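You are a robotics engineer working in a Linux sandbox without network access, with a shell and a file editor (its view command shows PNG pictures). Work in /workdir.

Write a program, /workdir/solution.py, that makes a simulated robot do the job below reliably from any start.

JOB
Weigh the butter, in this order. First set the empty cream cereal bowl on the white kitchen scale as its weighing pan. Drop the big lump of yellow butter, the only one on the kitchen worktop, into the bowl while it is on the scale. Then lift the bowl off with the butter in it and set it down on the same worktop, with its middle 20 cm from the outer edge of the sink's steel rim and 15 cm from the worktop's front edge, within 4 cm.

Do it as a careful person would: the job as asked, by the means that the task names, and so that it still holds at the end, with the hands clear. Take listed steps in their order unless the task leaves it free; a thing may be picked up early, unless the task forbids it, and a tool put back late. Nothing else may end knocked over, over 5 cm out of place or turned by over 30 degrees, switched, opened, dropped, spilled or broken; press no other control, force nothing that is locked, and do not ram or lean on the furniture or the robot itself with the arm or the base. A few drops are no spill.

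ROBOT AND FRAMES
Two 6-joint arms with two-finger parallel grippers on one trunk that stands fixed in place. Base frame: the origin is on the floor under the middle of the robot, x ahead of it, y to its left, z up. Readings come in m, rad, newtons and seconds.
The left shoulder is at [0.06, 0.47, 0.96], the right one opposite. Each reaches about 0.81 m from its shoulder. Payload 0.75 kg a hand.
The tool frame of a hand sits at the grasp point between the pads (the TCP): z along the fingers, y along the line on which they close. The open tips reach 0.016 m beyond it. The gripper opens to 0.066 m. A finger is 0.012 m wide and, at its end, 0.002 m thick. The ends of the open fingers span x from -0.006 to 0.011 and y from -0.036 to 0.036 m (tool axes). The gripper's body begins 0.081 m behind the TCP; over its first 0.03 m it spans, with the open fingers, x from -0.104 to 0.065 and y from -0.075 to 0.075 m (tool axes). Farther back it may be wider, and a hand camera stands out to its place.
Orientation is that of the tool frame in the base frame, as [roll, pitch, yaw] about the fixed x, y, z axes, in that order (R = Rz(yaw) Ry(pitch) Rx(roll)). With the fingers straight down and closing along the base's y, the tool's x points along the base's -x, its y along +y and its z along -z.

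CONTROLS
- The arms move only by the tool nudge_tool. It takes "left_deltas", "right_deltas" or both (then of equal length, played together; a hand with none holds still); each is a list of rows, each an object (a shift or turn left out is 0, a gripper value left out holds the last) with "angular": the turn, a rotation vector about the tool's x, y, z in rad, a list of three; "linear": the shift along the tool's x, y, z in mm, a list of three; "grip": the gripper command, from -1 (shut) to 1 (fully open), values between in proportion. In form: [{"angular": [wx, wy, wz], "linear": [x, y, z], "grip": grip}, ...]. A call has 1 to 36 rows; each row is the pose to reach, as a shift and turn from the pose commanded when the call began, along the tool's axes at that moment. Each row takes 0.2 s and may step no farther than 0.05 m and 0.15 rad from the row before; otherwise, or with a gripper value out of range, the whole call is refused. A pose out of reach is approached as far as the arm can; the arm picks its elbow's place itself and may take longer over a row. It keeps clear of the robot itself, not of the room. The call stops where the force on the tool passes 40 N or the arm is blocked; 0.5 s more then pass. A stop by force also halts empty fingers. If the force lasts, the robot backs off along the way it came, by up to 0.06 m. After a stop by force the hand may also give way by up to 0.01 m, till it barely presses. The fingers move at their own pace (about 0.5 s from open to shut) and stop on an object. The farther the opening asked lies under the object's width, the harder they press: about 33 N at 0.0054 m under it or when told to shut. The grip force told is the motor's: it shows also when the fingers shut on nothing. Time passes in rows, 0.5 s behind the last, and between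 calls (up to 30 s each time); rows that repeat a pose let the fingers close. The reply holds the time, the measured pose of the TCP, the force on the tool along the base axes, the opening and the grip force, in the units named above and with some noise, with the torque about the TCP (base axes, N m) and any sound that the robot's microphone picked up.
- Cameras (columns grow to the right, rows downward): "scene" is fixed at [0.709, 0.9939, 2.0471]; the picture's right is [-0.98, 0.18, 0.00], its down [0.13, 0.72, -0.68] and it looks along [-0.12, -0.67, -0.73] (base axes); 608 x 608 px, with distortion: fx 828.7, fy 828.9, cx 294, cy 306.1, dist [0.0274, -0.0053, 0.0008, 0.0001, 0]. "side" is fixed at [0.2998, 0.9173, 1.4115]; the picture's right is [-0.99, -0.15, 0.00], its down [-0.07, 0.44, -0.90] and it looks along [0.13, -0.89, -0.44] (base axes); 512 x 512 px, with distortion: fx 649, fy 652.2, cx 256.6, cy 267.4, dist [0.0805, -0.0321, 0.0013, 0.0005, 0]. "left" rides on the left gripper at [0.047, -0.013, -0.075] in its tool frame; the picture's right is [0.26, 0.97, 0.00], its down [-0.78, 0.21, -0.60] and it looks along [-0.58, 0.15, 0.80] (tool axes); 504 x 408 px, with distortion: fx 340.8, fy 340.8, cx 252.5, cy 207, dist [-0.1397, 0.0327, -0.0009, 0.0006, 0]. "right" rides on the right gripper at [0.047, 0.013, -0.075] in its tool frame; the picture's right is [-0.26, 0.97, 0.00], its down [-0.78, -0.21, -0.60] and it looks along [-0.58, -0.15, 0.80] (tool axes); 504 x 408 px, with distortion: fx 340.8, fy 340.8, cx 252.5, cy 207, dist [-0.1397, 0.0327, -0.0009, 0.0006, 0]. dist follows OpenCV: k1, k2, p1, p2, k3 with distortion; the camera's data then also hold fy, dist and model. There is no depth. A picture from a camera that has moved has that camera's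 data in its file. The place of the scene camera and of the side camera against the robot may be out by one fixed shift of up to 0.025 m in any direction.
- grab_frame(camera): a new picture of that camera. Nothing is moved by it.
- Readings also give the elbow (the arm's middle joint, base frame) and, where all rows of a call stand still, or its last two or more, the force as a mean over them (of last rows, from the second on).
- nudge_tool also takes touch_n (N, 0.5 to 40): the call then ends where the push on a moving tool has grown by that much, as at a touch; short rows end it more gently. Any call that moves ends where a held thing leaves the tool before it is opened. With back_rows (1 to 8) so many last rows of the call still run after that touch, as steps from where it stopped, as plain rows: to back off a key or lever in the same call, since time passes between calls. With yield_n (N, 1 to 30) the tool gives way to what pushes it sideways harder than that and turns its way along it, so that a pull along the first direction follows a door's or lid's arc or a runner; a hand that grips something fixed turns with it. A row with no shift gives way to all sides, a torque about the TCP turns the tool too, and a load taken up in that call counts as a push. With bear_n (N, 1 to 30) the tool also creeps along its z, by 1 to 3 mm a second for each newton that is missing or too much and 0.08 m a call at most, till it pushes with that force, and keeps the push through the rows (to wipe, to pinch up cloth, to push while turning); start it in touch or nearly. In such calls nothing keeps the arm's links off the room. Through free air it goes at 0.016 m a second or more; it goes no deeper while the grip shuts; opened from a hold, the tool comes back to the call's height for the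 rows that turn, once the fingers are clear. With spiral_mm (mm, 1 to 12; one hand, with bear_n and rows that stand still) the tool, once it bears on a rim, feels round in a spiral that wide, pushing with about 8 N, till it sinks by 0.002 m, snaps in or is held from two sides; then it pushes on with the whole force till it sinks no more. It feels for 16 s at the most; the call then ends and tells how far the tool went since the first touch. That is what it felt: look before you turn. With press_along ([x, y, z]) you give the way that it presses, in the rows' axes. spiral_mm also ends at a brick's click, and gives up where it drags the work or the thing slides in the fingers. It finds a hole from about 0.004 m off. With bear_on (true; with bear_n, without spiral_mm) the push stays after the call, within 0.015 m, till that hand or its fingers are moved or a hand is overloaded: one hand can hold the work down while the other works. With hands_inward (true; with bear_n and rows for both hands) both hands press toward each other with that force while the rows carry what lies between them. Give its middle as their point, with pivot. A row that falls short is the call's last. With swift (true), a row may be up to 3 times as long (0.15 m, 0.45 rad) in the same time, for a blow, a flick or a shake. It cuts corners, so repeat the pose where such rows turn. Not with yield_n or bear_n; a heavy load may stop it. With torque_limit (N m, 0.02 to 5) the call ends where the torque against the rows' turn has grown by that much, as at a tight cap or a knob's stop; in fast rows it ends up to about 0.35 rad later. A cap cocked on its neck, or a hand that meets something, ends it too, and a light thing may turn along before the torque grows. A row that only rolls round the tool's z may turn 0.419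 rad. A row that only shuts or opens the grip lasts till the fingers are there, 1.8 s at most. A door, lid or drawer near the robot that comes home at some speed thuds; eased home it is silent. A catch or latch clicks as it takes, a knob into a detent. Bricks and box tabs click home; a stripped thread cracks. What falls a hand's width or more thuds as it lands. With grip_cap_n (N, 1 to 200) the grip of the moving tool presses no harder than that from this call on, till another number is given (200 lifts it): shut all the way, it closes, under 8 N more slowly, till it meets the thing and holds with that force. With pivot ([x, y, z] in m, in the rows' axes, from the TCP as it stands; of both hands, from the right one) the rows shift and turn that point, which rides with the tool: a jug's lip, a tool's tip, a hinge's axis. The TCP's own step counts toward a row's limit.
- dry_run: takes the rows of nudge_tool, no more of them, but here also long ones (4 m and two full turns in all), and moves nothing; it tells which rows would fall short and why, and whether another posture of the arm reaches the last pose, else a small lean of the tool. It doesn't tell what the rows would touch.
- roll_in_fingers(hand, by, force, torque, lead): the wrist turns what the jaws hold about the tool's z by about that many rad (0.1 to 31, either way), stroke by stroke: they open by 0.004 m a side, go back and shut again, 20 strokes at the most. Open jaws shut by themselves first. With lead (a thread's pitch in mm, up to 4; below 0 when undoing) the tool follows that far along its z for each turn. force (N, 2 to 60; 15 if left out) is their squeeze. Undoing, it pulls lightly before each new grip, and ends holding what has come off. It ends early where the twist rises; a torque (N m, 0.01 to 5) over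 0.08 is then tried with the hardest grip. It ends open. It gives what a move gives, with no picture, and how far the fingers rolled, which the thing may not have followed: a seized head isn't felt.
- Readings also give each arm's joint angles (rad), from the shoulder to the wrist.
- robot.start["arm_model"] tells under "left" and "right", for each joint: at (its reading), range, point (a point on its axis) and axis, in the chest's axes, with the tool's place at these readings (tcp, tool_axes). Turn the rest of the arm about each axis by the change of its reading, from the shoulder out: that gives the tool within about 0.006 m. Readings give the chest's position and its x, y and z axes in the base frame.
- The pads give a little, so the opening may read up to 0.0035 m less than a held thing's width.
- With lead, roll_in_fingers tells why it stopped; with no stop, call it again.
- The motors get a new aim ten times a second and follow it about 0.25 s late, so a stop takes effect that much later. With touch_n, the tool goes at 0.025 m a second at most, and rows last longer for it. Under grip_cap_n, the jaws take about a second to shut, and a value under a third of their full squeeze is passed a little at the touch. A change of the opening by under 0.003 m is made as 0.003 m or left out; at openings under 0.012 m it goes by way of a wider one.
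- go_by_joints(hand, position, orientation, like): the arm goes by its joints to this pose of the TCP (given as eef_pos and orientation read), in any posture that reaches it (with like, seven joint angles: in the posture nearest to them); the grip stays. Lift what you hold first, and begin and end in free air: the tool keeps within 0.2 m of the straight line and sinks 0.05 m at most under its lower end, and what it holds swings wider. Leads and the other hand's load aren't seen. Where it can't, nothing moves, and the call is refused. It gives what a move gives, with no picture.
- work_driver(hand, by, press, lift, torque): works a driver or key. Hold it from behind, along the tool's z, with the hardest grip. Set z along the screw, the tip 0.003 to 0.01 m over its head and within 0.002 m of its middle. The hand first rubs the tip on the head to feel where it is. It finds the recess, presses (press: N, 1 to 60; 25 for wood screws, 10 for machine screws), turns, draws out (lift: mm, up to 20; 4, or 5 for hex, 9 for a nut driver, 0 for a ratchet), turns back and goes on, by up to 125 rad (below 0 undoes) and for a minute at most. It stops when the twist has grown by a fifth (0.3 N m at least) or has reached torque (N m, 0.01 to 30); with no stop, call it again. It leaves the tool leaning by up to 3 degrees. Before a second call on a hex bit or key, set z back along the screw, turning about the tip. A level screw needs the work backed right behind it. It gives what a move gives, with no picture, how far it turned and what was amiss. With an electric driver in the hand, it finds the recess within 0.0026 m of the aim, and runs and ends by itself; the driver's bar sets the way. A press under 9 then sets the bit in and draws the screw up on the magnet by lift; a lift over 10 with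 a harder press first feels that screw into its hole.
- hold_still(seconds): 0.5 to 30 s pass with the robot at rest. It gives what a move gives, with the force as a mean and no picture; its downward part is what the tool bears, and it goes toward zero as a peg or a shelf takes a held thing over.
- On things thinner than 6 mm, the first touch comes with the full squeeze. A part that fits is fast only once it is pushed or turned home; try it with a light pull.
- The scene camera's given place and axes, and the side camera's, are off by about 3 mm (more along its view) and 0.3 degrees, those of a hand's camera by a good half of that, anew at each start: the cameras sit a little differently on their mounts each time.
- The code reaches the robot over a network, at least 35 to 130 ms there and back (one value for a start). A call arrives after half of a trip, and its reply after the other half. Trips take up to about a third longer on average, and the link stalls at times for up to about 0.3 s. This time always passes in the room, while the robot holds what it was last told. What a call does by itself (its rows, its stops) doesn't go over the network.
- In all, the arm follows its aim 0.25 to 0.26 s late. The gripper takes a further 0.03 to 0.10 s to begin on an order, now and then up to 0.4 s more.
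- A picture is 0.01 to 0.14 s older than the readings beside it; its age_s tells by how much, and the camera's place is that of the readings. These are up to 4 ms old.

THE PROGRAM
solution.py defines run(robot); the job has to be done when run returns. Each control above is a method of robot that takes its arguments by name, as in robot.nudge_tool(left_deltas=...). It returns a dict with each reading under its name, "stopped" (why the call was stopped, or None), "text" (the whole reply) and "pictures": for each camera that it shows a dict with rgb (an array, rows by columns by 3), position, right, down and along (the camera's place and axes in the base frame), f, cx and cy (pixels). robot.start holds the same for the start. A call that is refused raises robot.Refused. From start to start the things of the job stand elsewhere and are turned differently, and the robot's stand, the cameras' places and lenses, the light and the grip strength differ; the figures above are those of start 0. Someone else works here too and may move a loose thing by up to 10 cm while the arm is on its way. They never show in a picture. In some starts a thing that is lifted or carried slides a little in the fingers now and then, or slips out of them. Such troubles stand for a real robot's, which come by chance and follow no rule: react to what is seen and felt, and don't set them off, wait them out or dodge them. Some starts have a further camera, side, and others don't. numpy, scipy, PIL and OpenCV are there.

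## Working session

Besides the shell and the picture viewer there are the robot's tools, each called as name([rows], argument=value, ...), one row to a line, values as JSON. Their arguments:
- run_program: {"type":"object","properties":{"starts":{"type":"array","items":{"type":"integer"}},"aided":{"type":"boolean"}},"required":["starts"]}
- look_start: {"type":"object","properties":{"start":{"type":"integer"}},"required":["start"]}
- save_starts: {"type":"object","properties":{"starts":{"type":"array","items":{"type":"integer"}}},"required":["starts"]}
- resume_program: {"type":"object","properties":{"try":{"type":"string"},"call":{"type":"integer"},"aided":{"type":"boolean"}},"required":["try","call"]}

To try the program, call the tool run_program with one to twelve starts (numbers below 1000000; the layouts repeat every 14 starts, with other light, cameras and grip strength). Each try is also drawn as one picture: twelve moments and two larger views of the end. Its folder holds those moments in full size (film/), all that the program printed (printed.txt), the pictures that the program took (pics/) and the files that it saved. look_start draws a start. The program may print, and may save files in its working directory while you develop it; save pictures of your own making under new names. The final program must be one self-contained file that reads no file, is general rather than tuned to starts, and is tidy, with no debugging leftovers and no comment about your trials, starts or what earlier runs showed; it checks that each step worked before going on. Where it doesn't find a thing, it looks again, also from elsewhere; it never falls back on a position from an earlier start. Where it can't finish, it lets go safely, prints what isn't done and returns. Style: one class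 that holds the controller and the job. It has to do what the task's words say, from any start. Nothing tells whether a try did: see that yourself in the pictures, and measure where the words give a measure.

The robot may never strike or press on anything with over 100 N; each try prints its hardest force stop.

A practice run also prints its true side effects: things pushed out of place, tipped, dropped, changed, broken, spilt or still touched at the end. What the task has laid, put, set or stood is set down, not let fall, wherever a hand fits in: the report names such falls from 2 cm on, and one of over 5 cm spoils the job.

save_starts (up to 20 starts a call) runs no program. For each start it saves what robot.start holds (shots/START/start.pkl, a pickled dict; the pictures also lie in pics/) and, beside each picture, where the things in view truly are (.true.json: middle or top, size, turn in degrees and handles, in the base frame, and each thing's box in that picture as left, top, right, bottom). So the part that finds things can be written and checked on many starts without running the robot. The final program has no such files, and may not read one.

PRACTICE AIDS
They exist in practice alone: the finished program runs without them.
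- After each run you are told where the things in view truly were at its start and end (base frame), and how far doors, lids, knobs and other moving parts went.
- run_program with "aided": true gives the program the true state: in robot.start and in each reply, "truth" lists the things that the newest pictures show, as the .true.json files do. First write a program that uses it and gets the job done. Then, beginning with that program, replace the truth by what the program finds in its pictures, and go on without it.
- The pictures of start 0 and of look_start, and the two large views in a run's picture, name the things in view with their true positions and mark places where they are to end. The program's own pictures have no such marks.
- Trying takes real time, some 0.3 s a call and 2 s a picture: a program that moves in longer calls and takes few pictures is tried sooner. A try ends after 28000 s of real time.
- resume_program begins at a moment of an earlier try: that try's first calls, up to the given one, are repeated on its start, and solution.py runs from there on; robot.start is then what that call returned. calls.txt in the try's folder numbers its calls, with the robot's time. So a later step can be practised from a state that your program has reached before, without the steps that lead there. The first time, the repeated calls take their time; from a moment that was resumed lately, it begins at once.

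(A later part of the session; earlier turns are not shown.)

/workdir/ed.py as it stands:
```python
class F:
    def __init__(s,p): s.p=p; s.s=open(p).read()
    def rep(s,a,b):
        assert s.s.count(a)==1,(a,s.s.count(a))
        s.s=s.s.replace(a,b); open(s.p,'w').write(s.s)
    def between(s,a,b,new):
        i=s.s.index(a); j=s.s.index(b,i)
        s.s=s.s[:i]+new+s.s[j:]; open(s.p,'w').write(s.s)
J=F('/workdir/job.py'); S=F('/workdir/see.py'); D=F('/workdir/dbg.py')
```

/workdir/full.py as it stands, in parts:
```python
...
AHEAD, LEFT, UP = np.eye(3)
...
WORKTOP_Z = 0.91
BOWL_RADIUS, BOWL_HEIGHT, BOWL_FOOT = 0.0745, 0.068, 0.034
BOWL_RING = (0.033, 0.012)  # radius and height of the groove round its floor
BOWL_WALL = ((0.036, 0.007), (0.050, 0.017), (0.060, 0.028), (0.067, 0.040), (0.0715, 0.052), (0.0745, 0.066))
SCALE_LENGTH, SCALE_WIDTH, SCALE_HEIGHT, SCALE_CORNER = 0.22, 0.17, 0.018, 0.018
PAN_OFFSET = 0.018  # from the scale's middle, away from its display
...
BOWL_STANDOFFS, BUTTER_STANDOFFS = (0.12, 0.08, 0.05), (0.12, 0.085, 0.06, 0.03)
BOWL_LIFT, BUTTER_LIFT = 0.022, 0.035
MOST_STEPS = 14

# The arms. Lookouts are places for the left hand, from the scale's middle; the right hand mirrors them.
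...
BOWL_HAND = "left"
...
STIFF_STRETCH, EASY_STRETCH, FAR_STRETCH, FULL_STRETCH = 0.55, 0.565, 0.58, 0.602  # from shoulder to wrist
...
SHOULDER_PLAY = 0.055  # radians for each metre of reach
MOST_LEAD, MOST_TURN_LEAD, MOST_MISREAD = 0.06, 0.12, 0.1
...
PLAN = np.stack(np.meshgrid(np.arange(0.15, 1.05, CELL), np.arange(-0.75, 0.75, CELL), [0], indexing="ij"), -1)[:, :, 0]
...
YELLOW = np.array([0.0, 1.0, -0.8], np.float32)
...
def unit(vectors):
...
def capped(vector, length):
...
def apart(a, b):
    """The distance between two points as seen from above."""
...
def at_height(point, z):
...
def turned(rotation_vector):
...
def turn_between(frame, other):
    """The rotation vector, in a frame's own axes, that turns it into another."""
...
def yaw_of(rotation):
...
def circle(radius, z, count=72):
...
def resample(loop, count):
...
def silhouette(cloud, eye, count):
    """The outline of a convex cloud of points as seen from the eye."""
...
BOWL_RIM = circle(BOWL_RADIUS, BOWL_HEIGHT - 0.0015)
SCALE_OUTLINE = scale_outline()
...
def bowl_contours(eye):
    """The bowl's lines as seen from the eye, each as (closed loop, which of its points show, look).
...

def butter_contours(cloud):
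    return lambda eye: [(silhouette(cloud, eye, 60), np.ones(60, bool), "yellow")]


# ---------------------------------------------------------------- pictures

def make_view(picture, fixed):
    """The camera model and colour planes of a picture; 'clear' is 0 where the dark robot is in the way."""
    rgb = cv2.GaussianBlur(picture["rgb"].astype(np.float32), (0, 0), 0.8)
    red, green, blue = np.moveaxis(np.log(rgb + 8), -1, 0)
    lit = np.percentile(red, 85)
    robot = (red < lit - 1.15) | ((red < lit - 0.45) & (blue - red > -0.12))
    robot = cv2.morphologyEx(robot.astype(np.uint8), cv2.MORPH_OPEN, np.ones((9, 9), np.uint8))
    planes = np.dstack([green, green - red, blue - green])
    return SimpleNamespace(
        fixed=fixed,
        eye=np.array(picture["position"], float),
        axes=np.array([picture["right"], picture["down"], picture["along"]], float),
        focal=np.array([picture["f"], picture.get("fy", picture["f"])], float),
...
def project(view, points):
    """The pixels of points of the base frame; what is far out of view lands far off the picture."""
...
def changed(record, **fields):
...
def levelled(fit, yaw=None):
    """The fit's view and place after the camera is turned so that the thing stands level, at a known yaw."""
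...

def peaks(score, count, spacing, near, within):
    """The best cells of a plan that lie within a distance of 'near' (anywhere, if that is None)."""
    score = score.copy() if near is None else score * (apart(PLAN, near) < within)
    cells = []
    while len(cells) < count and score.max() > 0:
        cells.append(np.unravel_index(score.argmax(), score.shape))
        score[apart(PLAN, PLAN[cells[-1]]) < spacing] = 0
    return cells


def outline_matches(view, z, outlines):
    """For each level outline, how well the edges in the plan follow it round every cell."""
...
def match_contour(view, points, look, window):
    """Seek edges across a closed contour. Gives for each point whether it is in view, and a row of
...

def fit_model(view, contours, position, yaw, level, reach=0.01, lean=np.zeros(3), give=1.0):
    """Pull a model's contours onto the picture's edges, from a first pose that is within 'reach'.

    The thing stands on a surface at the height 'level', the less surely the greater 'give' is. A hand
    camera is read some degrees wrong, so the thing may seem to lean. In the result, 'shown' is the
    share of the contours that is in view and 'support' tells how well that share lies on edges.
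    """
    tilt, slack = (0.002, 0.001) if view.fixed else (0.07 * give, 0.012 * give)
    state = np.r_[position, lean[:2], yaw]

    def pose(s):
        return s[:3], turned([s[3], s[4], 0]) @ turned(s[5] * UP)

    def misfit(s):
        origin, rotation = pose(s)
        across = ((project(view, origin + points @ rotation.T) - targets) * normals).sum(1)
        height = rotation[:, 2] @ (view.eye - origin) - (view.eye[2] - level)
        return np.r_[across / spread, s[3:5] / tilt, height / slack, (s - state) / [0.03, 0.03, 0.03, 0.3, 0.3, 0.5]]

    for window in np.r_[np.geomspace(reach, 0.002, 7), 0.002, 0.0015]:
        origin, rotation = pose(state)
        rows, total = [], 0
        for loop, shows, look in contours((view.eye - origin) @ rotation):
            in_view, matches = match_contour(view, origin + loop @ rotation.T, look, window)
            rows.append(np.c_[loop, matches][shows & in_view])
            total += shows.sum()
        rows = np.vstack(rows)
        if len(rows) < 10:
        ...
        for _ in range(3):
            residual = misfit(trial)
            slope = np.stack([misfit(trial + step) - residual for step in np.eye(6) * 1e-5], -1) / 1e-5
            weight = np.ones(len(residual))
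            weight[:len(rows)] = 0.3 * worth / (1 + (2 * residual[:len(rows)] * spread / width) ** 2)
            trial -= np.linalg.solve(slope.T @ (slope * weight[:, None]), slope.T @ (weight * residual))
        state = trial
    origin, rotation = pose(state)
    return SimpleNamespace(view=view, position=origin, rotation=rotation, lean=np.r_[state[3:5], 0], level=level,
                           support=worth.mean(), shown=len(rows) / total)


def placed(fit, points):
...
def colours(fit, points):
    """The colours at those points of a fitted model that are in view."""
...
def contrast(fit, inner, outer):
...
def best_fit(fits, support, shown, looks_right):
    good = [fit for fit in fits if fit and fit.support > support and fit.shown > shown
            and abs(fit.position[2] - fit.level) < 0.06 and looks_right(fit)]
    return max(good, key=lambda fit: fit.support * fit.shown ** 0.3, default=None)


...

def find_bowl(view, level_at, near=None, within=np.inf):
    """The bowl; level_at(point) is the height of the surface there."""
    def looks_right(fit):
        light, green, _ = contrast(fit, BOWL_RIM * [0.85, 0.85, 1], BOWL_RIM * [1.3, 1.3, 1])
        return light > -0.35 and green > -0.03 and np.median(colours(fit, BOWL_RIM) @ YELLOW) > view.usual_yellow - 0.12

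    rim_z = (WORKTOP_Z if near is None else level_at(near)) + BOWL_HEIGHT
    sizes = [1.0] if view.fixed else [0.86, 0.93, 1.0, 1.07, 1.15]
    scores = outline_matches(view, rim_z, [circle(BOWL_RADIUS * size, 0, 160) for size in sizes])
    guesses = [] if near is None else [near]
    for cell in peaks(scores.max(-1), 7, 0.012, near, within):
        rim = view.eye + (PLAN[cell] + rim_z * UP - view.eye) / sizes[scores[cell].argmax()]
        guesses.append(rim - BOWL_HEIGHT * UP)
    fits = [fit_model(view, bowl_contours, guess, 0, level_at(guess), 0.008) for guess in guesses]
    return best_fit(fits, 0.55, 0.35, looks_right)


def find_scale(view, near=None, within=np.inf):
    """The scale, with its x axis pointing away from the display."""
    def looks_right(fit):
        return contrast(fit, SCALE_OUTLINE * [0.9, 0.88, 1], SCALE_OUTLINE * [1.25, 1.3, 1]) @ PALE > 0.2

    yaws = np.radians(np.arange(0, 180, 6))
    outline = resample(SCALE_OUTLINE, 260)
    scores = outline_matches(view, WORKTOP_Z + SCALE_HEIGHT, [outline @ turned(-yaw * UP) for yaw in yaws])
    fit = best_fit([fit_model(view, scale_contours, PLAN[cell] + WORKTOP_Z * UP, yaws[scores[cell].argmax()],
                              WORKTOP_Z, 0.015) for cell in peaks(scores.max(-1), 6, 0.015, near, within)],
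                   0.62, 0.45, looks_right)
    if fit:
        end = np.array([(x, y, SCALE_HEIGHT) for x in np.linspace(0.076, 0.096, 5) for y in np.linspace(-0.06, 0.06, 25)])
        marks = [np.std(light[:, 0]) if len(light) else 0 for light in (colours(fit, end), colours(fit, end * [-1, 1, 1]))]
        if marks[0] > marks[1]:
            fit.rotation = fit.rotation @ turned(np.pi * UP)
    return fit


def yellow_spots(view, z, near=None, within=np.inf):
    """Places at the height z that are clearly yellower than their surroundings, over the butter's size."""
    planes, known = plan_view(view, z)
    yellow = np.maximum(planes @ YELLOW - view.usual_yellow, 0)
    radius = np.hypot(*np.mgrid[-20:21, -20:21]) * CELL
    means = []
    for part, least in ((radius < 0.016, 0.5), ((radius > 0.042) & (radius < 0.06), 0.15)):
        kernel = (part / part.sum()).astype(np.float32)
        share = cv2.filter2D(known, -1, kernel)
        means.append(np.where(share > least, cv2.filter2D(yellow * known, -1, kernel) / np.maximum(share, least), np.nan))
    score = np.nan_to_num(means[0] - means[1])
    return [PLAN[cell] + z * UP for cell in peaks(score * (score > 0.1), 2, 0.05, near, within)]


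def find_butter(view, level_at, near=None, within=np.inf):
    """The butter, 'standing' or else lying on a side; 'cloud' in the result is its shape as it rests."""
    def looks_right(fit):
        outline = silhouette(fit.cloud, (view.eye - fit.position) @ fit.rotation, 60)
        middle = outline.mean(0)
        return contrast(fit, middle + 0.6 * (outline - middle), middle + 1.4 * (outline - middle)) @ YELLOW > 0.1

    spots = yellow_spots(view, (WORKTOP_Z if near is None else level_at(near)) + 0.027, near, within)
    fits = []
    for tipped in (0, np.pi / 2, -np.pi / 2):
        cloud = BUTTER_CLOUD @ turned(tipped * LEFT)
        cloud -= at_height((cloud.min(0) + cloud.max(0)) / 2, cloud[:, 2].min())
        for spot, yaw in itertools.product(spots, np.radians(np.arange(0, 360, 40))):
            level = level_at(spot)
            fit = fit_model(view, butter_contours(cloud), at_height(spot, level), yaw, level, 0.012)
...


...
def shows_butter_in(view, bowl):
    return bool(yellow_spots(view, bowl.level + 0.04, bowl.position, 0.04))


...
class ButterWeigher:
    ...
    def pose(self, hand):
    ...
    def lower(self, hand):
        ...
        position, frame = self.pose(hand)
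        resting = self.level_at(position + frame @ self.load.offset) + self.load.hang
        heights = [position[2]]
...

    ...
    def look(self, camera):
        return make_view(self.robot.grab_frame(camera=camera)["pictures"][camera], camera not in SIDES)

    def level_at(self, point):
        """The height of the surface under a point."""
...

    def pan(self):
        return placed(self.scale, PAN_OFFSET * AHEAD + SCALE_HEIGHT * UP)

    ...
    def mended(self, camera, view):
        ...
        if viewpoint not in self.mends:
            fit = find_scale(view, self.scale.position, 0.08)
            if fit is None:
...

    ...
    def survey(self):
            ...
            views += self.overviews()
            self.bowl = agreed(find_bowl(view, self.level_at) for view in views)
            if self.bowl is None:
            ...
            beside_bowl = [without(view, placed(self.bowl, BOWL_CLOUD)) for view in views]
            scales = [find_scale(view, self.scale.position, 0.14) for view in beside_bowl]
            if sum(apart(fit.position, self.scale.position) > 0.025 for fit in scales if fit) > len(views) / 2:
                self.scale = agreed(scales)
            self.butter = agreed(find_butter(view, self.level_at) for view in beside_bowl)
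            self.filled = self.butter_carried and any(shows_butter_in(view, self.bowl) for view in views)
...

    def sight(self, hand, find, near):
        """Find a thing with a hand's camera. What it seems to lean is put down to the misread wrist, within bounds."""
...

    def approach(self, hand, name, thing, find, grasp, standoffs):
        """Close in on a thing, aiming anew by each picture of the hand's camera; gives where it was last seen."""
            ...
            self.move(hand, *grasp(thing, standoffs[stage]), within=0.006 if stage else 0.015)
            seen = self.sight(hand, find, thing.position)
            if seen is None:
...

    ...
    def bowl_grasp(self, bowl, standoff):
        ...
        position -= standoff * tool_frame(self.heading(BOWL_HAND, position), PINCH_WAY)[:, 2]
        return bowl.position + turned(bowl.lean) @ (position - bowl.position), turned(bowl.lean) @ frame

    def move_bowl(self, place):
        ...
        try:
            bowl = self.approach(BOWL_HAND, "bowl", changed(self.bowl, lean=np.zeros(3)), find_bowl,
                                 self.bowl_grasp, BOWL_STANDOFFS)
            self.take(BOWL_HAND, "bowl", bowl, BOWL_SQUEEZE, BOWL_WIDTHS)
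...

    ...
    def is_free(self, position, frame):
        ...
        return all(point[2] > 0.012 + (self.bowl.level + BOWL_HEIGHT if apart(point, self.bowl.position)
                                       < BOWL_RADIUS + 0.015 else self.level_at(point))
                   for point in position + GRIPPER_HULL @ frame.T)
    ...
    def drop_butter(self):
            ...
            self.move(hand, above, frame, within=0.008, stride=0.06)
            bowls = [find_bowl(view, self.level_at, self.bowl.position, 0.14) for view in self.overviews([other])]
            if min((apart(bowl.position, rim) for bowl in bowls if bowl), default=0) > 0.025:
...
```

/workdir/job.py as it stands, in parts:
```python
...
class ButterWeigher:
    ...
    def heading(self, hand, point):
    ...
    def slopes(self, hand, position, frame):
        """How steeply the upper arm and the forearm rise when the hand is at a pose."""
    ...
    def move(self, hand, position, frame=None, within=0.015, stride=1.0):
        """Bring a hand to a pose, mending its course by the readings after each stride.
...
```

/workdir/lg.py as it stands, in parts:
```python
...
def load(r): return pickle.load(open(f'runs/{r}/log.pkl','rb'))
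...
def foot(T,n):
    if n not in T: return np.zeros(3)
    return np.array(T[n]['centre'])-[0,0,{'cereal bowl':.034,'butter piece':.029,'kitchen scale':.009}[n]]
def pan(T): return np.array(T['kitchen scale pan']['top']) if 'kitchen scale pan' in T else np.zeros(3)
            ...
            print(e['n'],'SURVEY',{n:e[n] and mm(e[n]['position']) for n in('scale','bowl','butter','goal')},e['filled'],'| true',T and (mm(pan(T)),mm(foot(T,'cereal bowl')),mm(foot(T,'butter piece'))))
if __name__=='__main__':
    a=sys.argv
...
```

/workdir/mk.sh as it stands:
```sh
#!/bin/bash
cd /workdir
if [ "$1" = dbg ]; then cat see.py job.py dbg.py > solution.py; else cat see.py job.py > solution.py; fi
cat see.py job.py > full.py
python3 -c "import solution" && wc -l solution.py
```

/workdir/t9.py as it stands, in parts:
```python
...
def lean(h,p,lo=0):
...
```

View /workdir/v/pv.png

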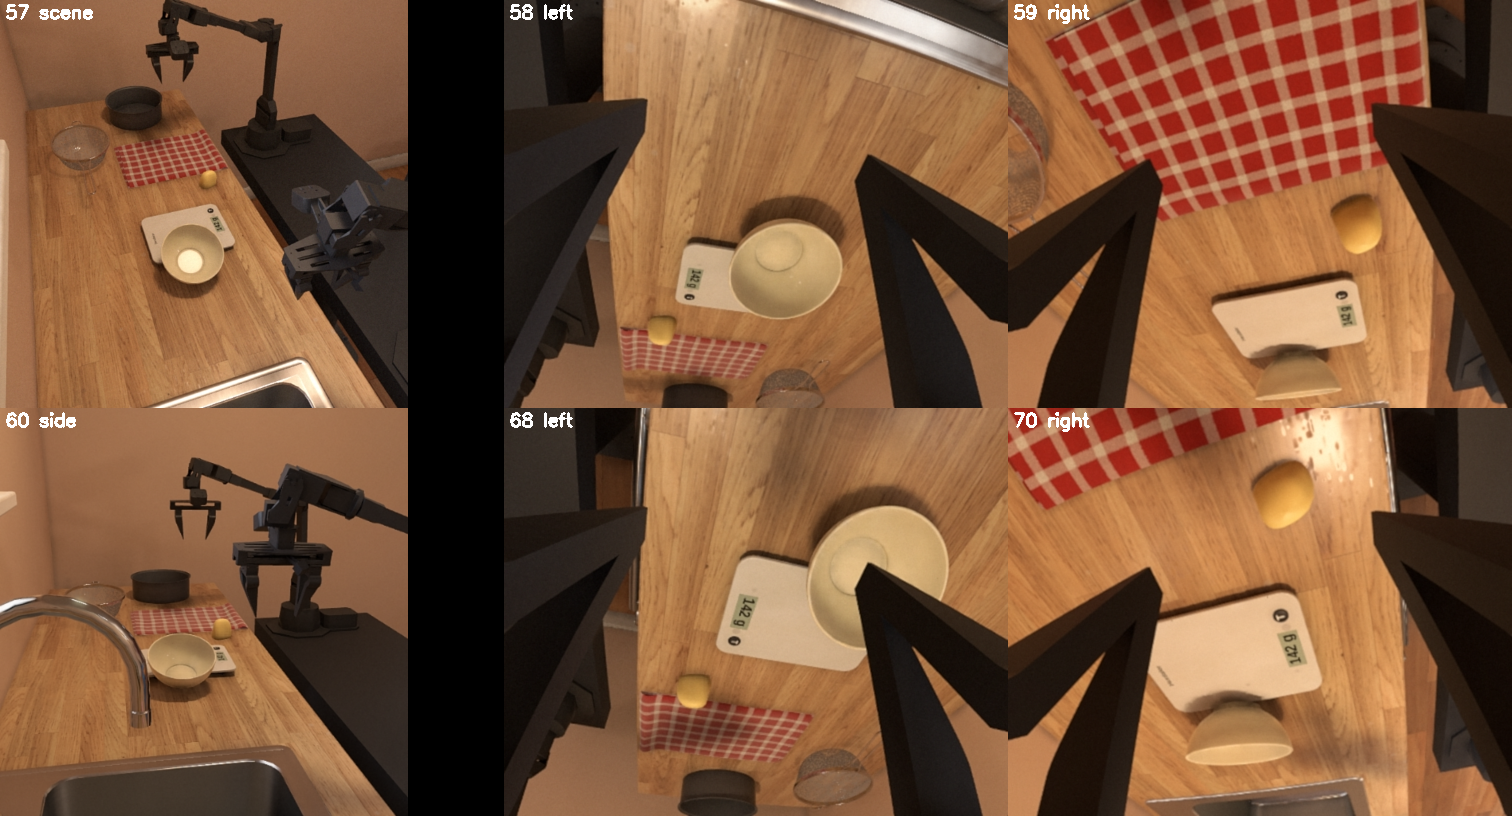

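```bash
cd /workdir && python3 - <<'E'
from ed import *
S.rep('''BOWL_RING = (0.033, 0.012)  # radius and height of the groove round its floor
''','''BOWL_RING = (0.033, 0.012)  # radius and height of the groove round its floor
PERCH_OUT, PERCH_HEIGHT, PERCH_TIP = 0.017, 0.012, np.radians(20)  # how its foot rests half off the scale
''')
S.rep('''def butter_contours(cloud):
    return lambda eye: [(silhouette(cloud, eye, 60), np.ones(60, bool), "yellow")]
''','''def butter_contours(cloud):
    return lambda eye: [(silhouette(cloud, eye, 60), np.ones(60, bool), "yellow")]


def level_at(scale, point):
    """The height of the surface under a point."""
    x, y, _ = np.abs((point - scale.position) @ scale.rotation)
    return WORKTOP_Z + SCALE_HEIGHT * (x < SCALE_LENGTH / 2 and y < SCALE_WIDTH / 2)


def perches(scale):
    """The ways a bowl can rest half off the scale, each as (place, level, the rotation vector that tips it)."""
    edge = placed(scale, resample(SCALE_OUTLINE, 80))
    along = unit(np.roll(edge, -1, 0) - np.roll(edge, 1, 0))
    level = WORKTOP_Z + PERCH_HEIGHT
    return [(at_height(point + PERCH_OUT * np.cross(way, UP), level), level, PERCH_TIP * way)
            for point, way in zip(edge, along)]
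''')
S.between('''def fit_model(''','''    def pose(s):''','''def fit_model(view, contours, position, yaw, level, reach):
    """Pull a model's contours onto the picture's edges, from a first pose that is within 'reach'.

    The thing stands at the height 'level'. A hand camera is read some degrees wrong, so the thing may seem
    to lean. In the result, 'shown' is the share of the contours that is in view, 'support' tells how well
    that share lies on edges, and 'afloat' how far the thing had to leave its level for it.
    """
    tilt, slack = (0.002, 0.001) if view.fixed else (0.07, 0.012)
    state = np.r_[position, 0, 0, yaw]

''')
S.between('''    def misfit(s):''','''    for window in''','''    def afloat(origin, rotation):
        return view.eye[2] - level - rotation[:, 2] @ (view.eye - origin)

    def misfit(s):
        origin, rotation = pose(s)
        across = ((project(view, origin + points @ rotation.T) - targets) * normals).sum(1)
        return np.r_[across / spread, s[3:5] / tilt, afloat(origin, rotation) / slack,
                     (s - state) / [0.03, 0.03, 0.03, 0.3, 0.3, 0.5]]

''')
S.rep('''lean=np.r_[state[3:5], 0], level=level,
                           support=worth.mean(), shown=len(rows) / total)''','''lean=np.r_[state[3:5], 0], tip=np.zeros(3),
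                           level=level, afloat=afloat(origin, rotation), support=worth.mean(), shown=len(rows) / total)''')
S.rep('''            and abs(fit.position[2] - fit.level) < 0.06 and looks_right(fit)]''','''            and abs(fit.afloat) < 0.06 and looks_right(fit)]''')
S.between('''def find_bowl(''','''def find_scale(''','''def fit_bowl(view, place, level, tip):
    turn = turned(tip)
    fit = fit_model(view, lambda eye: [(loop @ turn.T, shows, look) for loop, shows, look in bowl_contours(eye @ turn)],
                    place, 0, level, 0.008)
    return fit and changed(fit, rotation=fit.rotation @ turn, tip=fit.rotation @ tip)


def find_bowl(view, scale, before=None):
    """The bowl, standing level or half off the scale: anywhere, or else near where it was seen before."""
    def looks_right(fit):
        light, green, _ = contrast(fit, BOWL_RIM * [0.85, 0.85, 1], BOWL_RIM * [1.3, 1.3, 1])
        return light > -0.35 and green > -0.03 and np.median(colours(fit, BOWL_RIM) @ YELLOW) > view.usual_yellow - 0.12

    def rim_support(perch):
        place, _, tip = perch
        return match_contour(view, place + BOWL_RIM @ turned(tip).T, "edge", 0.004)[1][:, -1].mean()

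    guesses = [(before.position, before.level, before.tip)] if before else sorted(perches(scale), key=rim_support)[-3:]
    rim_z = (before.level if before else WORKTOP_Z) + BOWL_HEIGHT
    sizes = [1.0] if view.fixed else [0.86, 0.93, 1.0, 1.07, 1.15]
    scores = outline_matches(view, rim_z, [circle(BOWL_RADIUS * size, 0, 160) for size in sizes])
    for cell in peaks(scores.max(-1), 7, 0.012, before):
        place = view.eye + (PLAN[cell] + rim_z * UP - view.eye) / sizes[scores[cell].argmax()] - BOWL_HEIGHT * UP
        guesses.append((place, level_at(scale, place), np.zeros(3)))
    return best_fit([fit_bowl(view, *guess) for guess in guesses], 0.55, 0.35, looks_right)


''')
S.between('''def peaks(''','''    cells = []''','''def peaks(score, count, spacing, near=None, within=MOST_MOVED):
    """The best cells of a plan: anywhere, or else within a distance of a thing."""
    score = score * (apart(PLAN, near.position) < within if near else 1)
''')
S.rep("def find_scale(view, near=None, within=np.inf):","def find_scale(view, before=None, within=MOST_MOVED):")
S.rep("peaks(scores.max(-1), 6, 0.015, near, within)","peaks(scores.max(-1), 6, 0.015, before, within)")
S.rep("def yellow_spots(view, z, near=None, within=np.inf):","def yellow_spots(view, z, near, within=MOST_MOVED):")
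S.rep("def find_butter(view, level_at, near=None, within=np.inf):","def find_butter(view, scale, before=None):")
S.rep("spots = yellow_spots(view, (WORKTOP_Z if near is None else level_at(near)) + 0.027, near, within)","spots = yellow_spots(view, (before.level if before else WORKTOP_Z) + 0.027, before)")
S.rep("level = level_at(spot)","level = level_at(scale, spot)")
S.rep("    return bool(yellow_spots(view, bowl.level + 0.04, bowl.position, 0.04))","""    inside = changed(bowl, position=bowl.position + 0.04 * turned(bowl.tip) @ UP)
    return bool(yellow_spots(view, bowl.level + 0.04, inside, 0.043))""")
S.rep("MOST_STEPS = 14\n","MOST_MOVED = 0.14  # how far from its last place a thing is sought\nMOST_STEPS = 14\n")

J.between('''    def level_at(self, point):''','''    def pan(self):''','')
J.rep("resting = self.level_at(position + frame @ self.load.offset)","resting = level_at(self.scale, position + frame @ self.load.offset)")
J.rep("find_scale(view, self.scale.position, 0.08)","find_scale(view, self.scale, 0.08)")
J.rep("find_bowl(view, self.level_at) for","find_bowl(view, self.scale) for")
J.rep("find_scale(view, self.scale.position, 0.14)","find_scale(view, self.scale)")
J.rep("find_butter(view, self.level_at) for","find_butter(view, self.scale) for")
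J.between('''    def sight(self''','''    def approach''','''    def sight(self, hand, find, before):
        """Find a thing with a hand's camera. What it seems to lean is put down to the misread wrist, within bounds."""
        seen = find(self.look(hand), self.scale, before)
        if seen is None:
            return None
        tcp, misread = self.pose(hand)[0], capped(seen.lean, MOST_MISREAD)
        return changed(seen, position=tcp + turned(-misread) @ (seen.position - tcp), tip=seen.tip + seen.lean - misread)

''')
J.rep("self.sight(hand, find, thing.position)","self.sight(hand, find, thing)")
J.rep("turned(bowl.lean) @ (position - bowl.position), turned(bowl.lean) @ frame","turned(bowl.tip) @ (position - bowl.position), turned(bowl.tip) @ frame")
J.rep('''self.approach(BOWL_HAND, "bowl", changed(self.bowl, lean=np.zeros(3)), find_bowl,
                                 self.bowl_grasp, BOWL_STANDOFFS)''','''self.approach(BOWL_HAND, "bowl", self.bowl, find_bowl, self.bowl_grasp, BOWL_STANDOFFS)''')
J.rep("else self.level_at(point))","else level_at(self.scale, point))")
J.rep("find_bowl(view, self.level_at, self.bowl.position, 0.14)","find_bowl(view, self.scale, self.bowl)")
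E
./mk.sh dbg; grep -n "level_at\|0.14" job.py
cat > t20.py <<'E'
import lg, numpy as np, full, glob, os, sys, time
from full import *
from multiprocessing import Pool
def one(r):
    log=lg.load(r)['log']; out=[]
    sc=[e for e in log if e['kind']=='survey'][0]['scale']; sc=SimpleNamespace(**sc)
    for i,e in enumerate(log):
        if e['kind']=='grab_frame' and 'survey' in e['tags']:
            cam=e['kw']['camera']; T=e['truth']; v=make_view(e['pic'][cam],cam in('scene','side'))
            f=find_scale(v,sc,.08) if not T['cereal bowl']['tilt'] else None
            # use the mend that the run had: eye of the next find_bowl is not enough, so mend by the first survey
            key=(cam,tuple(v.eye.round(1)))
            if cam not in M.setdefault(r,{}):
                for g in log:
                    if g['kind']=='grab_frame' and g['kw']['camera']==cam:
                        w=make_view(g['pic'][cam],v.fixed); f=find_scale(w,sc,.08)
                        if f:
                            lv,pl=levelled(f,yaw_of(sc.rotation)); M[r][cam]=(lv.eye-w.eye+sc.position-pl,w.axes.T@lv.axes)
                        break
            if cam in M[r]: v=changed(v,eye=v.eye+M[r][cam][0],axes=v.axes@M[r][cam][1])
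            t=time.time(); b=find_bowl(v,sc); t=time.time()-t
            out.append((r,i,cam,T['cereal bowl']['tilt'],b and (round(1000*apart(b.position+.034*turned(b.tip)@UP,np.array(T['cereal bowl']['centre']))),round(b.support,2),round(1000*b.afloat),round(np.degrees(np.linalg.norm(b.tip))),round(np.degrees(np.linalg.norm(b.lean)))),t))
            if len(out)>=N: break
    return out
M={}; N=int(os.environ.get('N',12))
if __name__=='__main__':
    R=sum(Pool(2).map(one,[os.path.basename(d) for a in sys.argv[1:] for d in sorted(glob.glob(f'runs/{a}*'))]),[])
    print('time',np.mean([x[5] for x in R]))
    for cam in('scene','side','left','right'):
        print(cam,'TILTED',[x[4] for x in R if x[2]==cam and x[3]>5])
        X=[x for x in R if x[2]==cam and x[3]<=5]
        print('   level',len(X),'none',sum(x[4] is None for x in X),'wrong',[x[:2]+x[4] for x in X if x[4] and (x[4][0]>40 or x[4][3]>0)],'afloat',np.percentile([x[4][2] for x in X if x[4]],[0,5,50,95,100]))
E
time N=12 python3 t20.py 013_
```

```text
1027 solution.py
146:        resting = level_at(self.scale, position + frame @ self.load.offset) + self.load.hang
330:                                       < BOWL_RADIUS + 0.015 else level_at(self.scale, point))
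time 0.43355050020747715
scene TILTED [(6, np.float64(0.66), 0, 20, 0), (9, np.float64(0.65), 0, 20, 0), (5, np.float64(0.62), 0, 20, 0), (5, np.float64(0.62), 0, 20, 0), (4, np.float64(0.61), 0, 20, 0), (4, np.float64(0.61), 0, 20, 0), (4, np.float64(0.66), 0, 20, 0), (4, np.float64(0.66), 0, 20, 0)]
   level 10 none 0 wrong [] afloat [0. 0. 0. 0. 0.]
side TILTED [None, None, (11, np.float64(0.76), 1, 20, 0), (11, np.float64(0.77), 1, 20, 0), (3, np.float64(0.69), 0, 20, 0), (3, np.float64(0.69), 0, 20, 0), (16, np.float64(0.59), 0, 20, 0), (16, np.float64(0.6), 0, 20, 0)]
   level 10 none 0 wrong [] afloat [0. 0. 0. 0. 0.]
left TILTED [None, None, None, None, (2, np.float64(0.71), 6, 20, 2), None, None, (9, np.float64(0.7), 5, 20, 4)]
   level 10 none 1 wrong [] afloat [ 4.  4. 10. 18. 21.]
right TILTED [(9, np.float64(0.73), 2, 20, 0), (11, np.float64(0.84), 5, 20, 2), (7, np.float64(0.84), 0, 20, 0), None, None, (5, np.float64(0.85), 1, 20, 1), (5, np.float64(0.73), -6, 20, 6), (12, np.float64(0.87), -6, 20, 4)]
   level 10 none 4 wrong [] afloat [-1. -0.  6. 16. 19.]
real	0m40.042s
user	1m17.171s
sys	0m0.643s
```

```bash
cd /workdir && python3 - <<'E'
from ed import *
J.between('''    def aim_for(self''','''    def move(self''','''    def slack(self, hand, position, frame):
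        """The swing about the shoulder that takes up the play which friction gives it, on the way to a pose."""
        here, here_frame = self.pose(hand)
        slope = self.slopes(hand, here, here_frame)[0]
        lag, rise = self.slopes(hand, *self.aim[hand])[0] - slope, self.slopes(hand, position, frame)[0] - slope
        play = SHOULDER_PLAY * apart(here, self.shoulder[hand]) * (1.3 if self.load else 1)
        self.sag[hand] = np.clip(self.sag[hand], lag - play, lag)
        swing = self.sag[hand] + play * (rise > 0) - lag if abs(rise) > 0.008 else 0
        return swing * np.cross(self.heading(hand, here), UP)

    def aim_for(self, hand, position, frame, swing):
        """The aim that brings the soft arm to a pose: it leads the hand as far as it does now, and by a swing."""
        (here, here_frame), (aim, aim_frame) = self.pose(hand), self.aim[hand]
        aim = self.shoulder[hand] + turned(swing) @ (position + capped(aim - here, MOST_LEAD) - self.shoulder[hand])
        frame = turned(swing) @ frame @ turned(capped(turn_between(here_frame, aim_frame), MOST_TURN_LEAD))
        wrist = self.wrist(hand, aim, frame)
        return aim - wrist + capped(wrist, FULL_STRETCH), frame

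    def send(self, hand, position, frame):
        """Send a hand toward a pose in a straight line; tells whether the move was stopped."""
        start, start_frame = self.aim[hand]
        swing = self.slack(hand, position, frame)
        aims = [self.aim_for(hand, *pose, swing) for pose in (self.pose(hand), (position, frame))]
        first, last = [np.array([start_frame.T @ (aim - start), turn_between(start_frame, aim_frame)])
                       for aim, aim_frame in aims]
        steps = [np.zeros((2, 3))]
        for end, pace in ((first, 0.035), (last, 0.015 if self.load else 0.035)):
            count = np.ceil(max(np.linalg.norm(end - steps[-1], axis=1) / [pace, 3.7 * pace]) - 0.1)
            steps += list(np.linspace(steps[-1], end, min(int(count), 32) + 1)[1:])
        rows = [{"linear": (1000 * shift).tolist(), "angular": turn.tolist()} for shift, turn in steps[1:] + [last]]
        if self.play(hand, rows):
            self.aim[hand] = aims[-1]
        return bool(self.state["stopped"])

''')
E
./mk.sh dbg; sed -n '/def play/,/def move(/p' job.py | head -5
```

```text
1034 solution.py
    def play(self, hand, rows, **options):
        """Send rows to a hand and note the readings; tells whether the rows ran to their end."""
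        reply = self.robot.nudge_tool(**{hand + "_deltas": rows}, **options)
        self.state.update(reply)
        if reply["stopped"] or "short" in reply["text"]:
```

```bash
cd /workdir && sed -i 's/min(int(count), 32)/min(int(count), 28)/' job.py && ./mk.sh dbg
```

```text
1034 solution.py
```

run_program(starts=[68,69,80,75], aided=true)

```text
start 68: the program ran to its end; ended at 243 s after 224 calls; force stops 0; side effects: none; picture: runs/014_start68/film.png
truly, at the start (base frame, m): cereal bowl middle [0.54, 0.223, 0.944], turned 177.0 degrees; kitchen scale pan top [0.518, -0.02, 0.928], turned -90.0 degrees; butter piece middle [0.374, -0.208, 0.939], turned -71.0 degrees; right kitchen unit worktop top [0.588, -0.247, 0.91], turned -90.0 degrees; tea towel middle [0.45, -0.382, 0.913], its own corners [[0.617, -0.496, 0.911], [0.615, -0.491, 0.913], [0.608, -0.492, 0.914], [0.604, -0.492, 0.916]], 26% lying open; cake tin middle [0.5, -0.68, 0.947], turned 90.0 degrees; oven mode dial middle [0.265, 0.155, 0.806], turned to 0.0 degrees (shut 0.0, open 270.0); kitchen scale tare button middle [0.414, -0.075, 0.929], slid to -0.0 (shut 0.0, open 0.002); kitchen scale middle [0.5, -0.02, 0.919], turned -90.0 degrees
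truly, at the end (base frame, m): cereal bowl middle [0.538, 0.092, 0.954], turned -161.0 degrees; kitchen scale pan top [0.518, -0.02, 0.928], turned -90.0 degrees; butter piece middle [0.374, -0.208, 0.939], turned -71.0 degrees; right kitchen unit worktop top [0.588, -0.247, 0.91], turned -90.0 degrees; tea towel middle [0.45, -0.382, 0.913], its own corners [[0.617, -0.496, 0.911], [0.615, -0.491, 0.913], [0.608, -0.492, 0.914], [0.604, -0.492, 0.916]], 26% lying open; cake tin middle [0.5, -0.68, 0.947], turned 90.0 degrees; sieve middle [0.72, -0.38, 0.956], turned 90.0 degrees; kitchen scale tare button middle [0.414, -0.075, 0.929], slid to -0.0 (shut 0.0, open 0.002); tap spout middle [0.75, 0.65, 1.182], turned to 0.0 degrees (shut 0.0, open 60.0)
truly, parts that move: oven mode dial turns from 0 (shut) to 270 (open) degrees: 0 at the start, 0 to 0 on the way, 0 at the end; kitchen scale tare button slides from 0 (shut) to 2 (open) mm: -0 at the start, -0 to -0 on the way, -0 at the end; tap spout turns from 0 (shut) to 60 (open) degrees: 0 at the start, 0 to 0 on the way, 0 at the end
FAULT bowl_in 51 [('cereal', [0.02, 0.112, 0.026], 21), ('butter', [-0.144, -0.188, 0.011], 0)]
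Trouble in setting the bowl on the scale: the bowl slipped in the fingers.
Trouble in setting the bowl on the scale: the bowl was lost from the hand's view.
Trouble in setting the bowl on the scale: the bowl was lost from the hand's view.
Trouble in setting the bowl on the scale: the bowl was lost from the hand's view.
Trouble in setting the bowl on the scale: the bowl was lost from the hand's view.
Trouble in setting the bowl on the scale: the bowl was lost from the hand's view.
Trouble in setting the bowl on the scale: the bowl was lost from the hand's view.
Trouble in setting the bowl on the scale: the bowl was lost from the hand's view.
Trouble in setting the bowl on the scale: the bowl was lost from the hand's view.
Trouble in setting the bowl on the scale: the bowl was lost from the hand's view.
Trouble in setting the bowl on the scale: the bowl was lost from the hand's view.
Trouble in setting the bowl on the scale: the bowl was lost from the hand's view.
Trouble in setting the bowl on the scale: the bowl was lost from the hand's view.
Trouble in setting the bowl on the scale: the bowl was lost from the hand's view.
Not done, as the tries are used up: setting the bowl on the scale, dropping the butter into the bowl, setting the bowl down by the sink.

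start 69: the program ran to its end; ended at 272 s after 241 calls; force stops 0; side effects: none; picture: runs/014_start69/film.png
truly, at the start (base frame, m): cereal bowl middle [0.508, 0.228, 0.944], turned -146.0 degrees; kitchen scale pan top [0.518, -0.02, 0.928], turned -90.0 degrees; butter piece middle [0.334, -0.174, 0.939], turned -11.0 degrees; right kitchen unit worktop top [0.588, -0.247, 0.91], turned -90.0 degrees; tea towel middle [0.45, -0.382, 0.913], its own corners [[0.617, -0.496, 0.911], [0.615, -0.491, 0.913], [0.608, -0.492, 0.914], [0.604, -0.492, 0.916]], 26% lying open; kitchen scale tare button middle [0.414, -0.075, 0.929], slid to -0.0 (shut 0.0, open 0.002); oven mode dial middle [0.265, 0.155, 0.806], turned to 0.0 degrees (shut 0.0, open 270.0); cake tin middle [0.5, -0.68, 0.947], turned 90.0 degrees; kitchen scale middle [0.5, -0.02, 0.919], turned -90.0 degrees
truly, at the end (base frame, m): cereal bowl middle [0.524, 0.094, 0.954], turned -131.0 degrees; kitchen scale pan top [0.518, -0.02, 0.928], turned -90.0 degrees; butter piece middle [0.334, -0.174, 0.939], turned -11.0 degrees; right kitchen unit worktop top [0.588, -0.247, 0.91], turned -90.0 degrees; tea towel middle [0.45, -0.382, 0.913], its own corners [[0.617, -0.496, 0.911], [0.615, -0.491, 0.913], [0.608, -0.492, 0.914], [0.604, -0.492, 0.916]], 26% lying open; cake tin middle [0.5, -0.68, 0.947], turned 90.0 degrees; sieve middle [0.72, -0.38, 0.956], turned 90.0 degrees; kitchen scale tare button middle [0.414, -0.075, 0.929], slid to -0.0 (shut 0.0, open 0.002); tap spout middle [0.75, 0.65, 1.182], turned to 0.0 degrees (shut 0.0, open 60.0)
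truly, parts that move: kitchen scale tare button slides from 0 (shut) to 2 (open) mm: -0 at the start, -0 to -0 on the way, -0 at the end; oven mode dial turns from 0 (shut) to 270 (open) degrees: 0 at the start, 0 to 0 on the way, 0 at the end; tap spout turns from 0 (shut) to 60 (open) degrees: 0 at the start, 0 to 0 on the way, 0 at the end
FAULT bowl_in 65 [('cereal', [0.006, 0.114, 0.026], 20), ('butter', [-0.184, -0.154, 0.011], 0)]
Trouble in setting the bowl on the scale: the bowl slipped in the fingers.
Trouble in setting the bowl on the scale: the bowl was lost from the hand's view.
Trouble in setting the bowl on the scale: the bowl was lost from the hand's view.
Trouble in setting the bowl on the scale: the bowl was lost from the hand's view.
Trouble in setting the bowl on the scale: the bowl was lost from the hand's view.
Trouble in setting the bowl on the scale: the bowl was lost from the hand's view.
Trouble in setting the bowl on the scale: the bowl was lost from the hand's view.
Trouble in setting the bowl on the scale: the bowl was lost from the hand's view.
Trouble in setting the bowl on the scale: the bowl was lost from the hand's view.
Trouble in setting the bowl on the scale: the bowl was lost from the hand's view.
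Trouble in setting the bowl on the scale: the bowl was lost from the hand's view.
Trouble in setting the bowl on the scale: the bowl was lost from the hand's view.
Trouble in setting the bowl on the scale: the bowl was lost from the hand's view.
Trouble in setting the bowl on the scale: the bowl was lost from the hand's view.
Not done, as the tries are used up: setting the bowl on the scale, dropping the butter into the bowl, setting the bowl down by the sink.

start 80: the program ran to its end; ended at 198 s after 203 calls; force stops 0; side effects: none; picture: runs/014_start80/film.png
truly, at the start (base frame, m): cereal bowl middle [0.638, 0.139, 0.944], turned -96.0 degrees; kitchen scale pan top [0.518, -0.12, 0.928], turned -90.0 degrees; butter piece middle [0.528, -0.314, 0.939], turned -71.0 degrees; right kitchen unit worktop top [0.588, -0.347, 0.91], turned -90.0 degrees; kitchen scale tare button middle [0.414, -0.175, 0.929], slid to -0.0 (shut 0.0, open 0.002); kitchen scale middle [0.5, -0.12, 0.919], turned -90.0 degrees; oven temperature dial middle [0.265, -0.285, 0.806], turned to 0.0 degrees (shut 0.0, open 260.0); oven mode dial middle [0.265, 0.055, 0.806], turned to 0.0 degrees (shut 0.0, open 270.0)
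truly, at the end (base frame, m): cereal bowl middle [0.429, 0.079, 0.944], turned -95.0 degrees; kitchen scale pan top [0.518, -0.12, 0.928], turned -90.0 degrees; butter piece middle [0.423, 0.081, 0.947], turned -42.0 degrees; right kitchen unit worktop top [0.588, -0.347, 0.91], turned -90.0 degrees; tea towel middle [0.45, -0.482, 0.913], its own corners [[0.617, -0.596, 0.911], [0.615, -0.591, 0.913], [0.609, -0.592, 0.914], [0.604, -0.592, 0.916]], 26% lying open; cake tin middle [0.5, -0.78, 0.947], turned 90.0 degrees; sieve middle [0.72, -0.48, 0.956], turned 90.0 degrees; kitchen scale tare button middle [0.414, -0.175, 0.929], slid to -0.0 (shut 0.0, open 0.002); tap spout middle [0.75, 0.55, 1.182], turned to 0.0 degrees (shut 0.0, open 60.0); oven temperature dial middle [0.265, -0.285, 0.806], turned to 0.0 degrees (shut 0.0, open 260.0)
truly, parts that move: kitchen scale tare button slides from 0 (shut) to 2 (open) mm: -0 at the start, -0 to -0 on the way, -0 at the end; oven temperature dial turns from 0 (shut) to 260 (open) degrees: 0 at the start, 0 to 0 on the way, 0 at the end; oven mode dial turns from 0 (shut) to 270 (open) degrees: 0 at the start, 0 to 0 on the way, 0 at the end; tap spout turns from 0 (shut) to 60 (open) degrees: 0 at the start, 0 to 0 on the way, 0 at the end; tap lever turns from 0 (shut) to 40 (open) degrees: -0 at the start, -0 to -0 on the way, -0 at the end
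FAULT bowl_in 58 [('cereal', [0.051, 0.114, 0.026], 20), ('butter', [0.01, -0.194, 0.011], 0)]
Trouble in setting the bowl on the scale: the bowl slipped in the fingers.
Done: the bowl with the butter stands 0.5 cm from its place.

start 75: the program ran to its end; ended at 211 s after 202 calls; force stops 0; side effects: none; picture: runs/014_start75/film.png
truly, at the start (base frame, m): cereal bowl middle [0.598, 0.248, 0.944], turned -33.0 degrees; kitchen scale pan top [0.618, -0.02, 0.928], turned -90.0 degrees; butter piece middle [0.451, -0.18, 0.939], turned -102.0 degrees; right kitchen unit worktop top [0.688, -0.247, 0.91], turned -90.0 degrees; tea towel middle [0.55, -0.382, 0.913], its own corners [[0.717, -0.496, 0.911], [0.715, -0.491, 0.913], [0.708, -0.492, 0.914], [0.704, -0.492, 0.916]], 26% lying open; oven mode dial middle [0.365, 0.155, 0.806], turned to 0.0 degrees (shut 0.0, open 270.0); kitchen scale tare button middle [0.514, -0.075, 0.929], slid to -0.0 (shut 0.0, open 0.002); kitchen scale middle [0.6, -0.02, 0.919], turned -90.0 degrees; cake tin middle [0.6, -0.68, 0.947], turned 90.0 degrees
truly, at the end (base frame, m): cereal bowl middle [0.521, 0.176, 0.944], turned -1.0 degrees; kitchen scale pan top [0.618, -0.02, 0.928], turned -90.0 degrees; butter piece middle [0.497, 0.171, 0.936], turned 127.0 degrees; right kitchen unit worktop top [0.688, -0.247, 0.91], turned -90.0 degrees; tea towel middle [0.55, -0.382, 0.913], its own corners [[0.717, -0.496, 0.911], [0.715, -0.491, 0.913], [0.708, -0.492, 0.914], [0.704, -0.492, 0.916]], 26% lying open; cake tin middle [0.6, -0.68, 0.947], turned 90.0 degrees; sieve middle [0.82, -0.38, 0.956], turned 90.0 degrees; tap spout middle [0.85, 0.65, 1.182], turned to 0.0 degrees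 (shut 0.0, open 60.0); kitchen scale tare button middle [0.514, -0.075, 0.929], slid to -0.0 (shut 0.0, open 0.002)
truly, parts that move: oven mode dial turns from 0 (shut) to 270 (open) degrees: 0 at the start, 0 to 0 on the way, 0 at the end; kitchen scale tare button slides from 0 (shut) to 2 (open) mm: -0 at the start, -0 to -0 on the way, -0 at the end; oven temperature dial turns from 0 (shut) to 260 (open) degrees: 0 at the start, 0 to 0 on the way, 0 at the end; tap spout turns from 0 (shut) to 60 (open) degrees: 0 at the start, 0 to 0 on the way, 0 at the end
FAULT bowl_in 61 [('cereal', [0.012, 0.111, 0.026], 22), ('butter', [-0.167, -0.16, 0.011], 0)]
Trouble in setting the bowl on the scale: the bowl slipped in the fingers.
Done: the bowl with the butter stands 0.2 cm from its place.
```

```bash
cd /workdir && python3 sm.py 014; python3 lg.py 014_start68 52 100 nudge_tool,find_bowl,survey | cut -c1-150; python3 - <<'E'
import lg,os
ns=[]
for r in ('014_start68','014_start69'):
    print([(e['n']) for e in lg.load(r)['log'] if e['kind']=='grab_frame' and 'sight' in e['tags'] and e['n']>50][:8])
E
```

```text
014_start68 L12 Fmax21 stops[(51, 'left')] | z-0,28,43,47,41,43,43,0 t21 | pan [20,112] [20,112] [20,112] [20,112] [20,112] [20,112] [20,112] [20,112] [20,112] [20,112] [20,112] [20,112] [20,112] end [108,-88]
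014_start69 L13 Fmax21 stops[(65, 'left')] | z1,26,44,49,42,40,40,41,39,0 t20 | pan [6,114] [6,114] [6,114] [6,114] [6,114] [6,114] [6,114] [6,114] [6,114] [6,114] [6,114] [6,114] [6,114] end [94,-86]
014_start75 L5 Fmax34 stops[(61, 'left')] | z0,22,41,44,42,41,-0 t22 | z1,18,35,46,48,45,42 t25 | z30,37,36,38,38,41,41,43 t11 | pan [12,111] [-8,22] [-7,22] end [-9,-4]
014_start80 L10 Fmax33 stops[(58, 'left')] | z9,27,40,51,43,43,44,45,0 t20 | z-0,23,36,49,50,44,40,37 t26 | z24,29,36,50,45,43,40,43,38,41,51,43 t6 | pan [51,114] [-15,22] [-15,22] end [-1,-1]
52 let_go.open_to l r3 p[475,116,1046] e[0,0,1] lean25 F3 q3 1.19 op50.0 | bowl[538,92,920] t21 but[374,-208,910] t0
53 back_off.move l r2 p[474,117,1050] e[0,0,-5] lean25 F8 q3 1.18 op50.0
54 go_to_lookout.move l r11 p[400,393,1165] e[1,0,-6] lean2 F8 q3 1.19 op50.0
55 go_to_lookout.open_to l r1 p[400,394,1166] e[1,0,-5] lean2 F8 q3 1.19 op65.9 | bowl[538,92,920] t21 but[374,-208,910] t0
61    find_bowl eye[718,722,1718] d[5,-10,2] s0.65 sh1.00
62    find_bowl eye[380,434,1244] None
63    find_bowl eye[398,-469,1244] d[-1,-19,7] s0.68 sh1.00
70 SURVEY {'scale': '[502,-19,910]', 'bowl': '[543,82,922]', 'butter': '[376,-206,910]', 'goal': '[428,179,910]'} False | true ('[518,-20,928]', '[538
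71 move_bowl.open_to l r1 p[399,394,1168] e[0,0,-3] lean2 F6 q3 1.19 op45.9 | bowl[538,92,920] t21 but[374,-208,910] t0
72 approach.move l r10 p[450,203,1066] e[1,3,15] lean45 F7 q3 1.80 op45.9
73 approach.move l r2 p[452,199,1042] e[1,3,14] lean42 F6 q3 1.80 op45.9
75    find_bowl eye[445,281,1079] None
76 let_go.open_to l r1 p[451,198,1041] e[0,2,13] lean42 F6 q3 1.80 op59.9 | bowl[538,92,920] t21 but[374,-208,910] t0
77 back_off.move l r3 p[445,206,1052] e[3,-2,-1] lean42 F16 q3 1.80 op59.9
78 go_to_lookout.move l r10 p[399,392,1158] e[-4,2,6] lean1 F19 q3 1.21 op59.9
79 go_to_lookout.open_to l r1 p[400,393,1159] e[-3,3,6] lean1 F18 q3 1.20 op65.9 | bowl[538,92,920] t21 but[374,-208,910] t0
85    find_bowl eye[718,722,1718] d[5,-10,2] s0.65 sh1.00
86    find_bowl eye[382,430,1238] None
87    find_bowl eye[398,-469,1244] d[0,-18,6] s0.67 sh1.00
94 SURVEY {'scale': '[502,-19,910]', 'bowl': '[543,82,922]', 'butter': '[376,-207,910]', 'goal': '[428,179,910]'} False | true ('[518,-20,928]', '[538
95 move_bowl.open_to l r1 p[400,393,1159] e[-3,3,7] lean1 F8 q3 1.20 op45.9 | bowl[538,92,920] t21 but[374,-208,910] t0
96 approach.move l r10 p[452,199,1059] e[-1,2,15] lean44 F6 q3 1.78 op45.9
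97 approach.move l r2 p[451,197,1043] e[-1,-1,15] lean43 F5 q3 1.80 op45.9
99    find_bowl eye[444,280,1080] None
[74, 98, 122, 146, 170, 194, 218, 242]
[90, 116, 142, 168, 194, 220, 246, 272]
```

```bash
cd /workdir && cat > t21.py <<'E'
import lg, numpy as np, full, sys, cv2
from full import *
ims=[]
for a in sys.argv[1:]:
    r,n=a.split(':'); n=int(n); log=lg.load(r)['log']; e=log[n]; cam=e['kw']['camera']
    sv=[x for x in log[:n+30 if 'survey' in e['tags'] else n] if x['kind']=='survey'][-1]; sc=SimpleNamespace(**sv['scale']); b=SimpleNamespace(**sv['bowl'])
    v=make_view(e['pic'][cam],cam in('scene','side')); got={}
    def bf(fits,s,sh,l): got['f']=[f for f in fits if f]; got['l']=l
    full.best_fit=bf
    find_bowl(v,sc,b)
    im=e['pic'][cam]['rgb'][...,::-1].copy()
    for f in sorted(got['f'],key=lambda f:-f.support)[:2][::-1]:
        print(a,'s%.2f sh%.2f'%(f.support,f.shown),'afl',round(f.afloat*1000),'tip',np.degrees(f.tip).round(),'lean',np.degrees(f.lean).round(),got['l'](f),contrast(f, BOWL_RIM * [0.85, 0.85, 1], BOWL_RIM * [1.3, 1.3, 1]).round(2).tolist(),round(float(np.median(colours(f, BOWL_RIM) @ YELLOW)-v.usual_yellow),2))
    for loop,shows,look in bowl_contours((v.eye-f.position)@f.rotation):
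        for p in project(v,placed(f,loop[shows])): cv2.circle(im,tuple(int(x) for x in p),1,(255,0,0),-1)
    ims.append(im)
cv2.imwrite('v/pv.png',np.hstack(ims))
E
python3 t21.py 014_start68:74 014_start69:90 014_start68:58
```

```text
014_start68:74 s0.43 sh0.90 afl -5 tip [0. 0. 0.] lean [ 2. -2.  0.] False [0.019999999552965164, -0.07999999821186066, 0.10999999940395355] -0.05
014_start68:74 s0.46 sh0.90 afl 3 tip [0. 0. 0.] lean [ 5. -2.  0.] False [0.10000000149011612, 0.009999999776482582, 0.1899999976158142] -0.13
014_start69:90 s0.46 sh0.76 afl 0 tip [0. 0. 0.] lean [-5.  3.  0.] True [0.38999998569488525, 0.1899999976158142, 0.11999999731779099] 0.02
014_start69:90 s0.50 sh0.99 afl 1 tip [0. 0. 0.] lean [ 3. -2.  0.] False [-0.05000000074505806, -0.05999999865889549, 0.1599999964237213] -0.11
014_start68:58 s0.30 sh1.00 afl 4 tip [0. 0. 0.] lean [ 1. -1.  0.] True [-0.05000000074505806, 0.019999999552965164, 0.029999999329447746] 0.06
014_start68:58 s0.46 sh1.00 afl 5 tip [-20.   2.  -0.] lean [-3. -1.  0.] True [0.05000000074505806, 0.009999999776482582, 0.009999999776482582] 0.06
```

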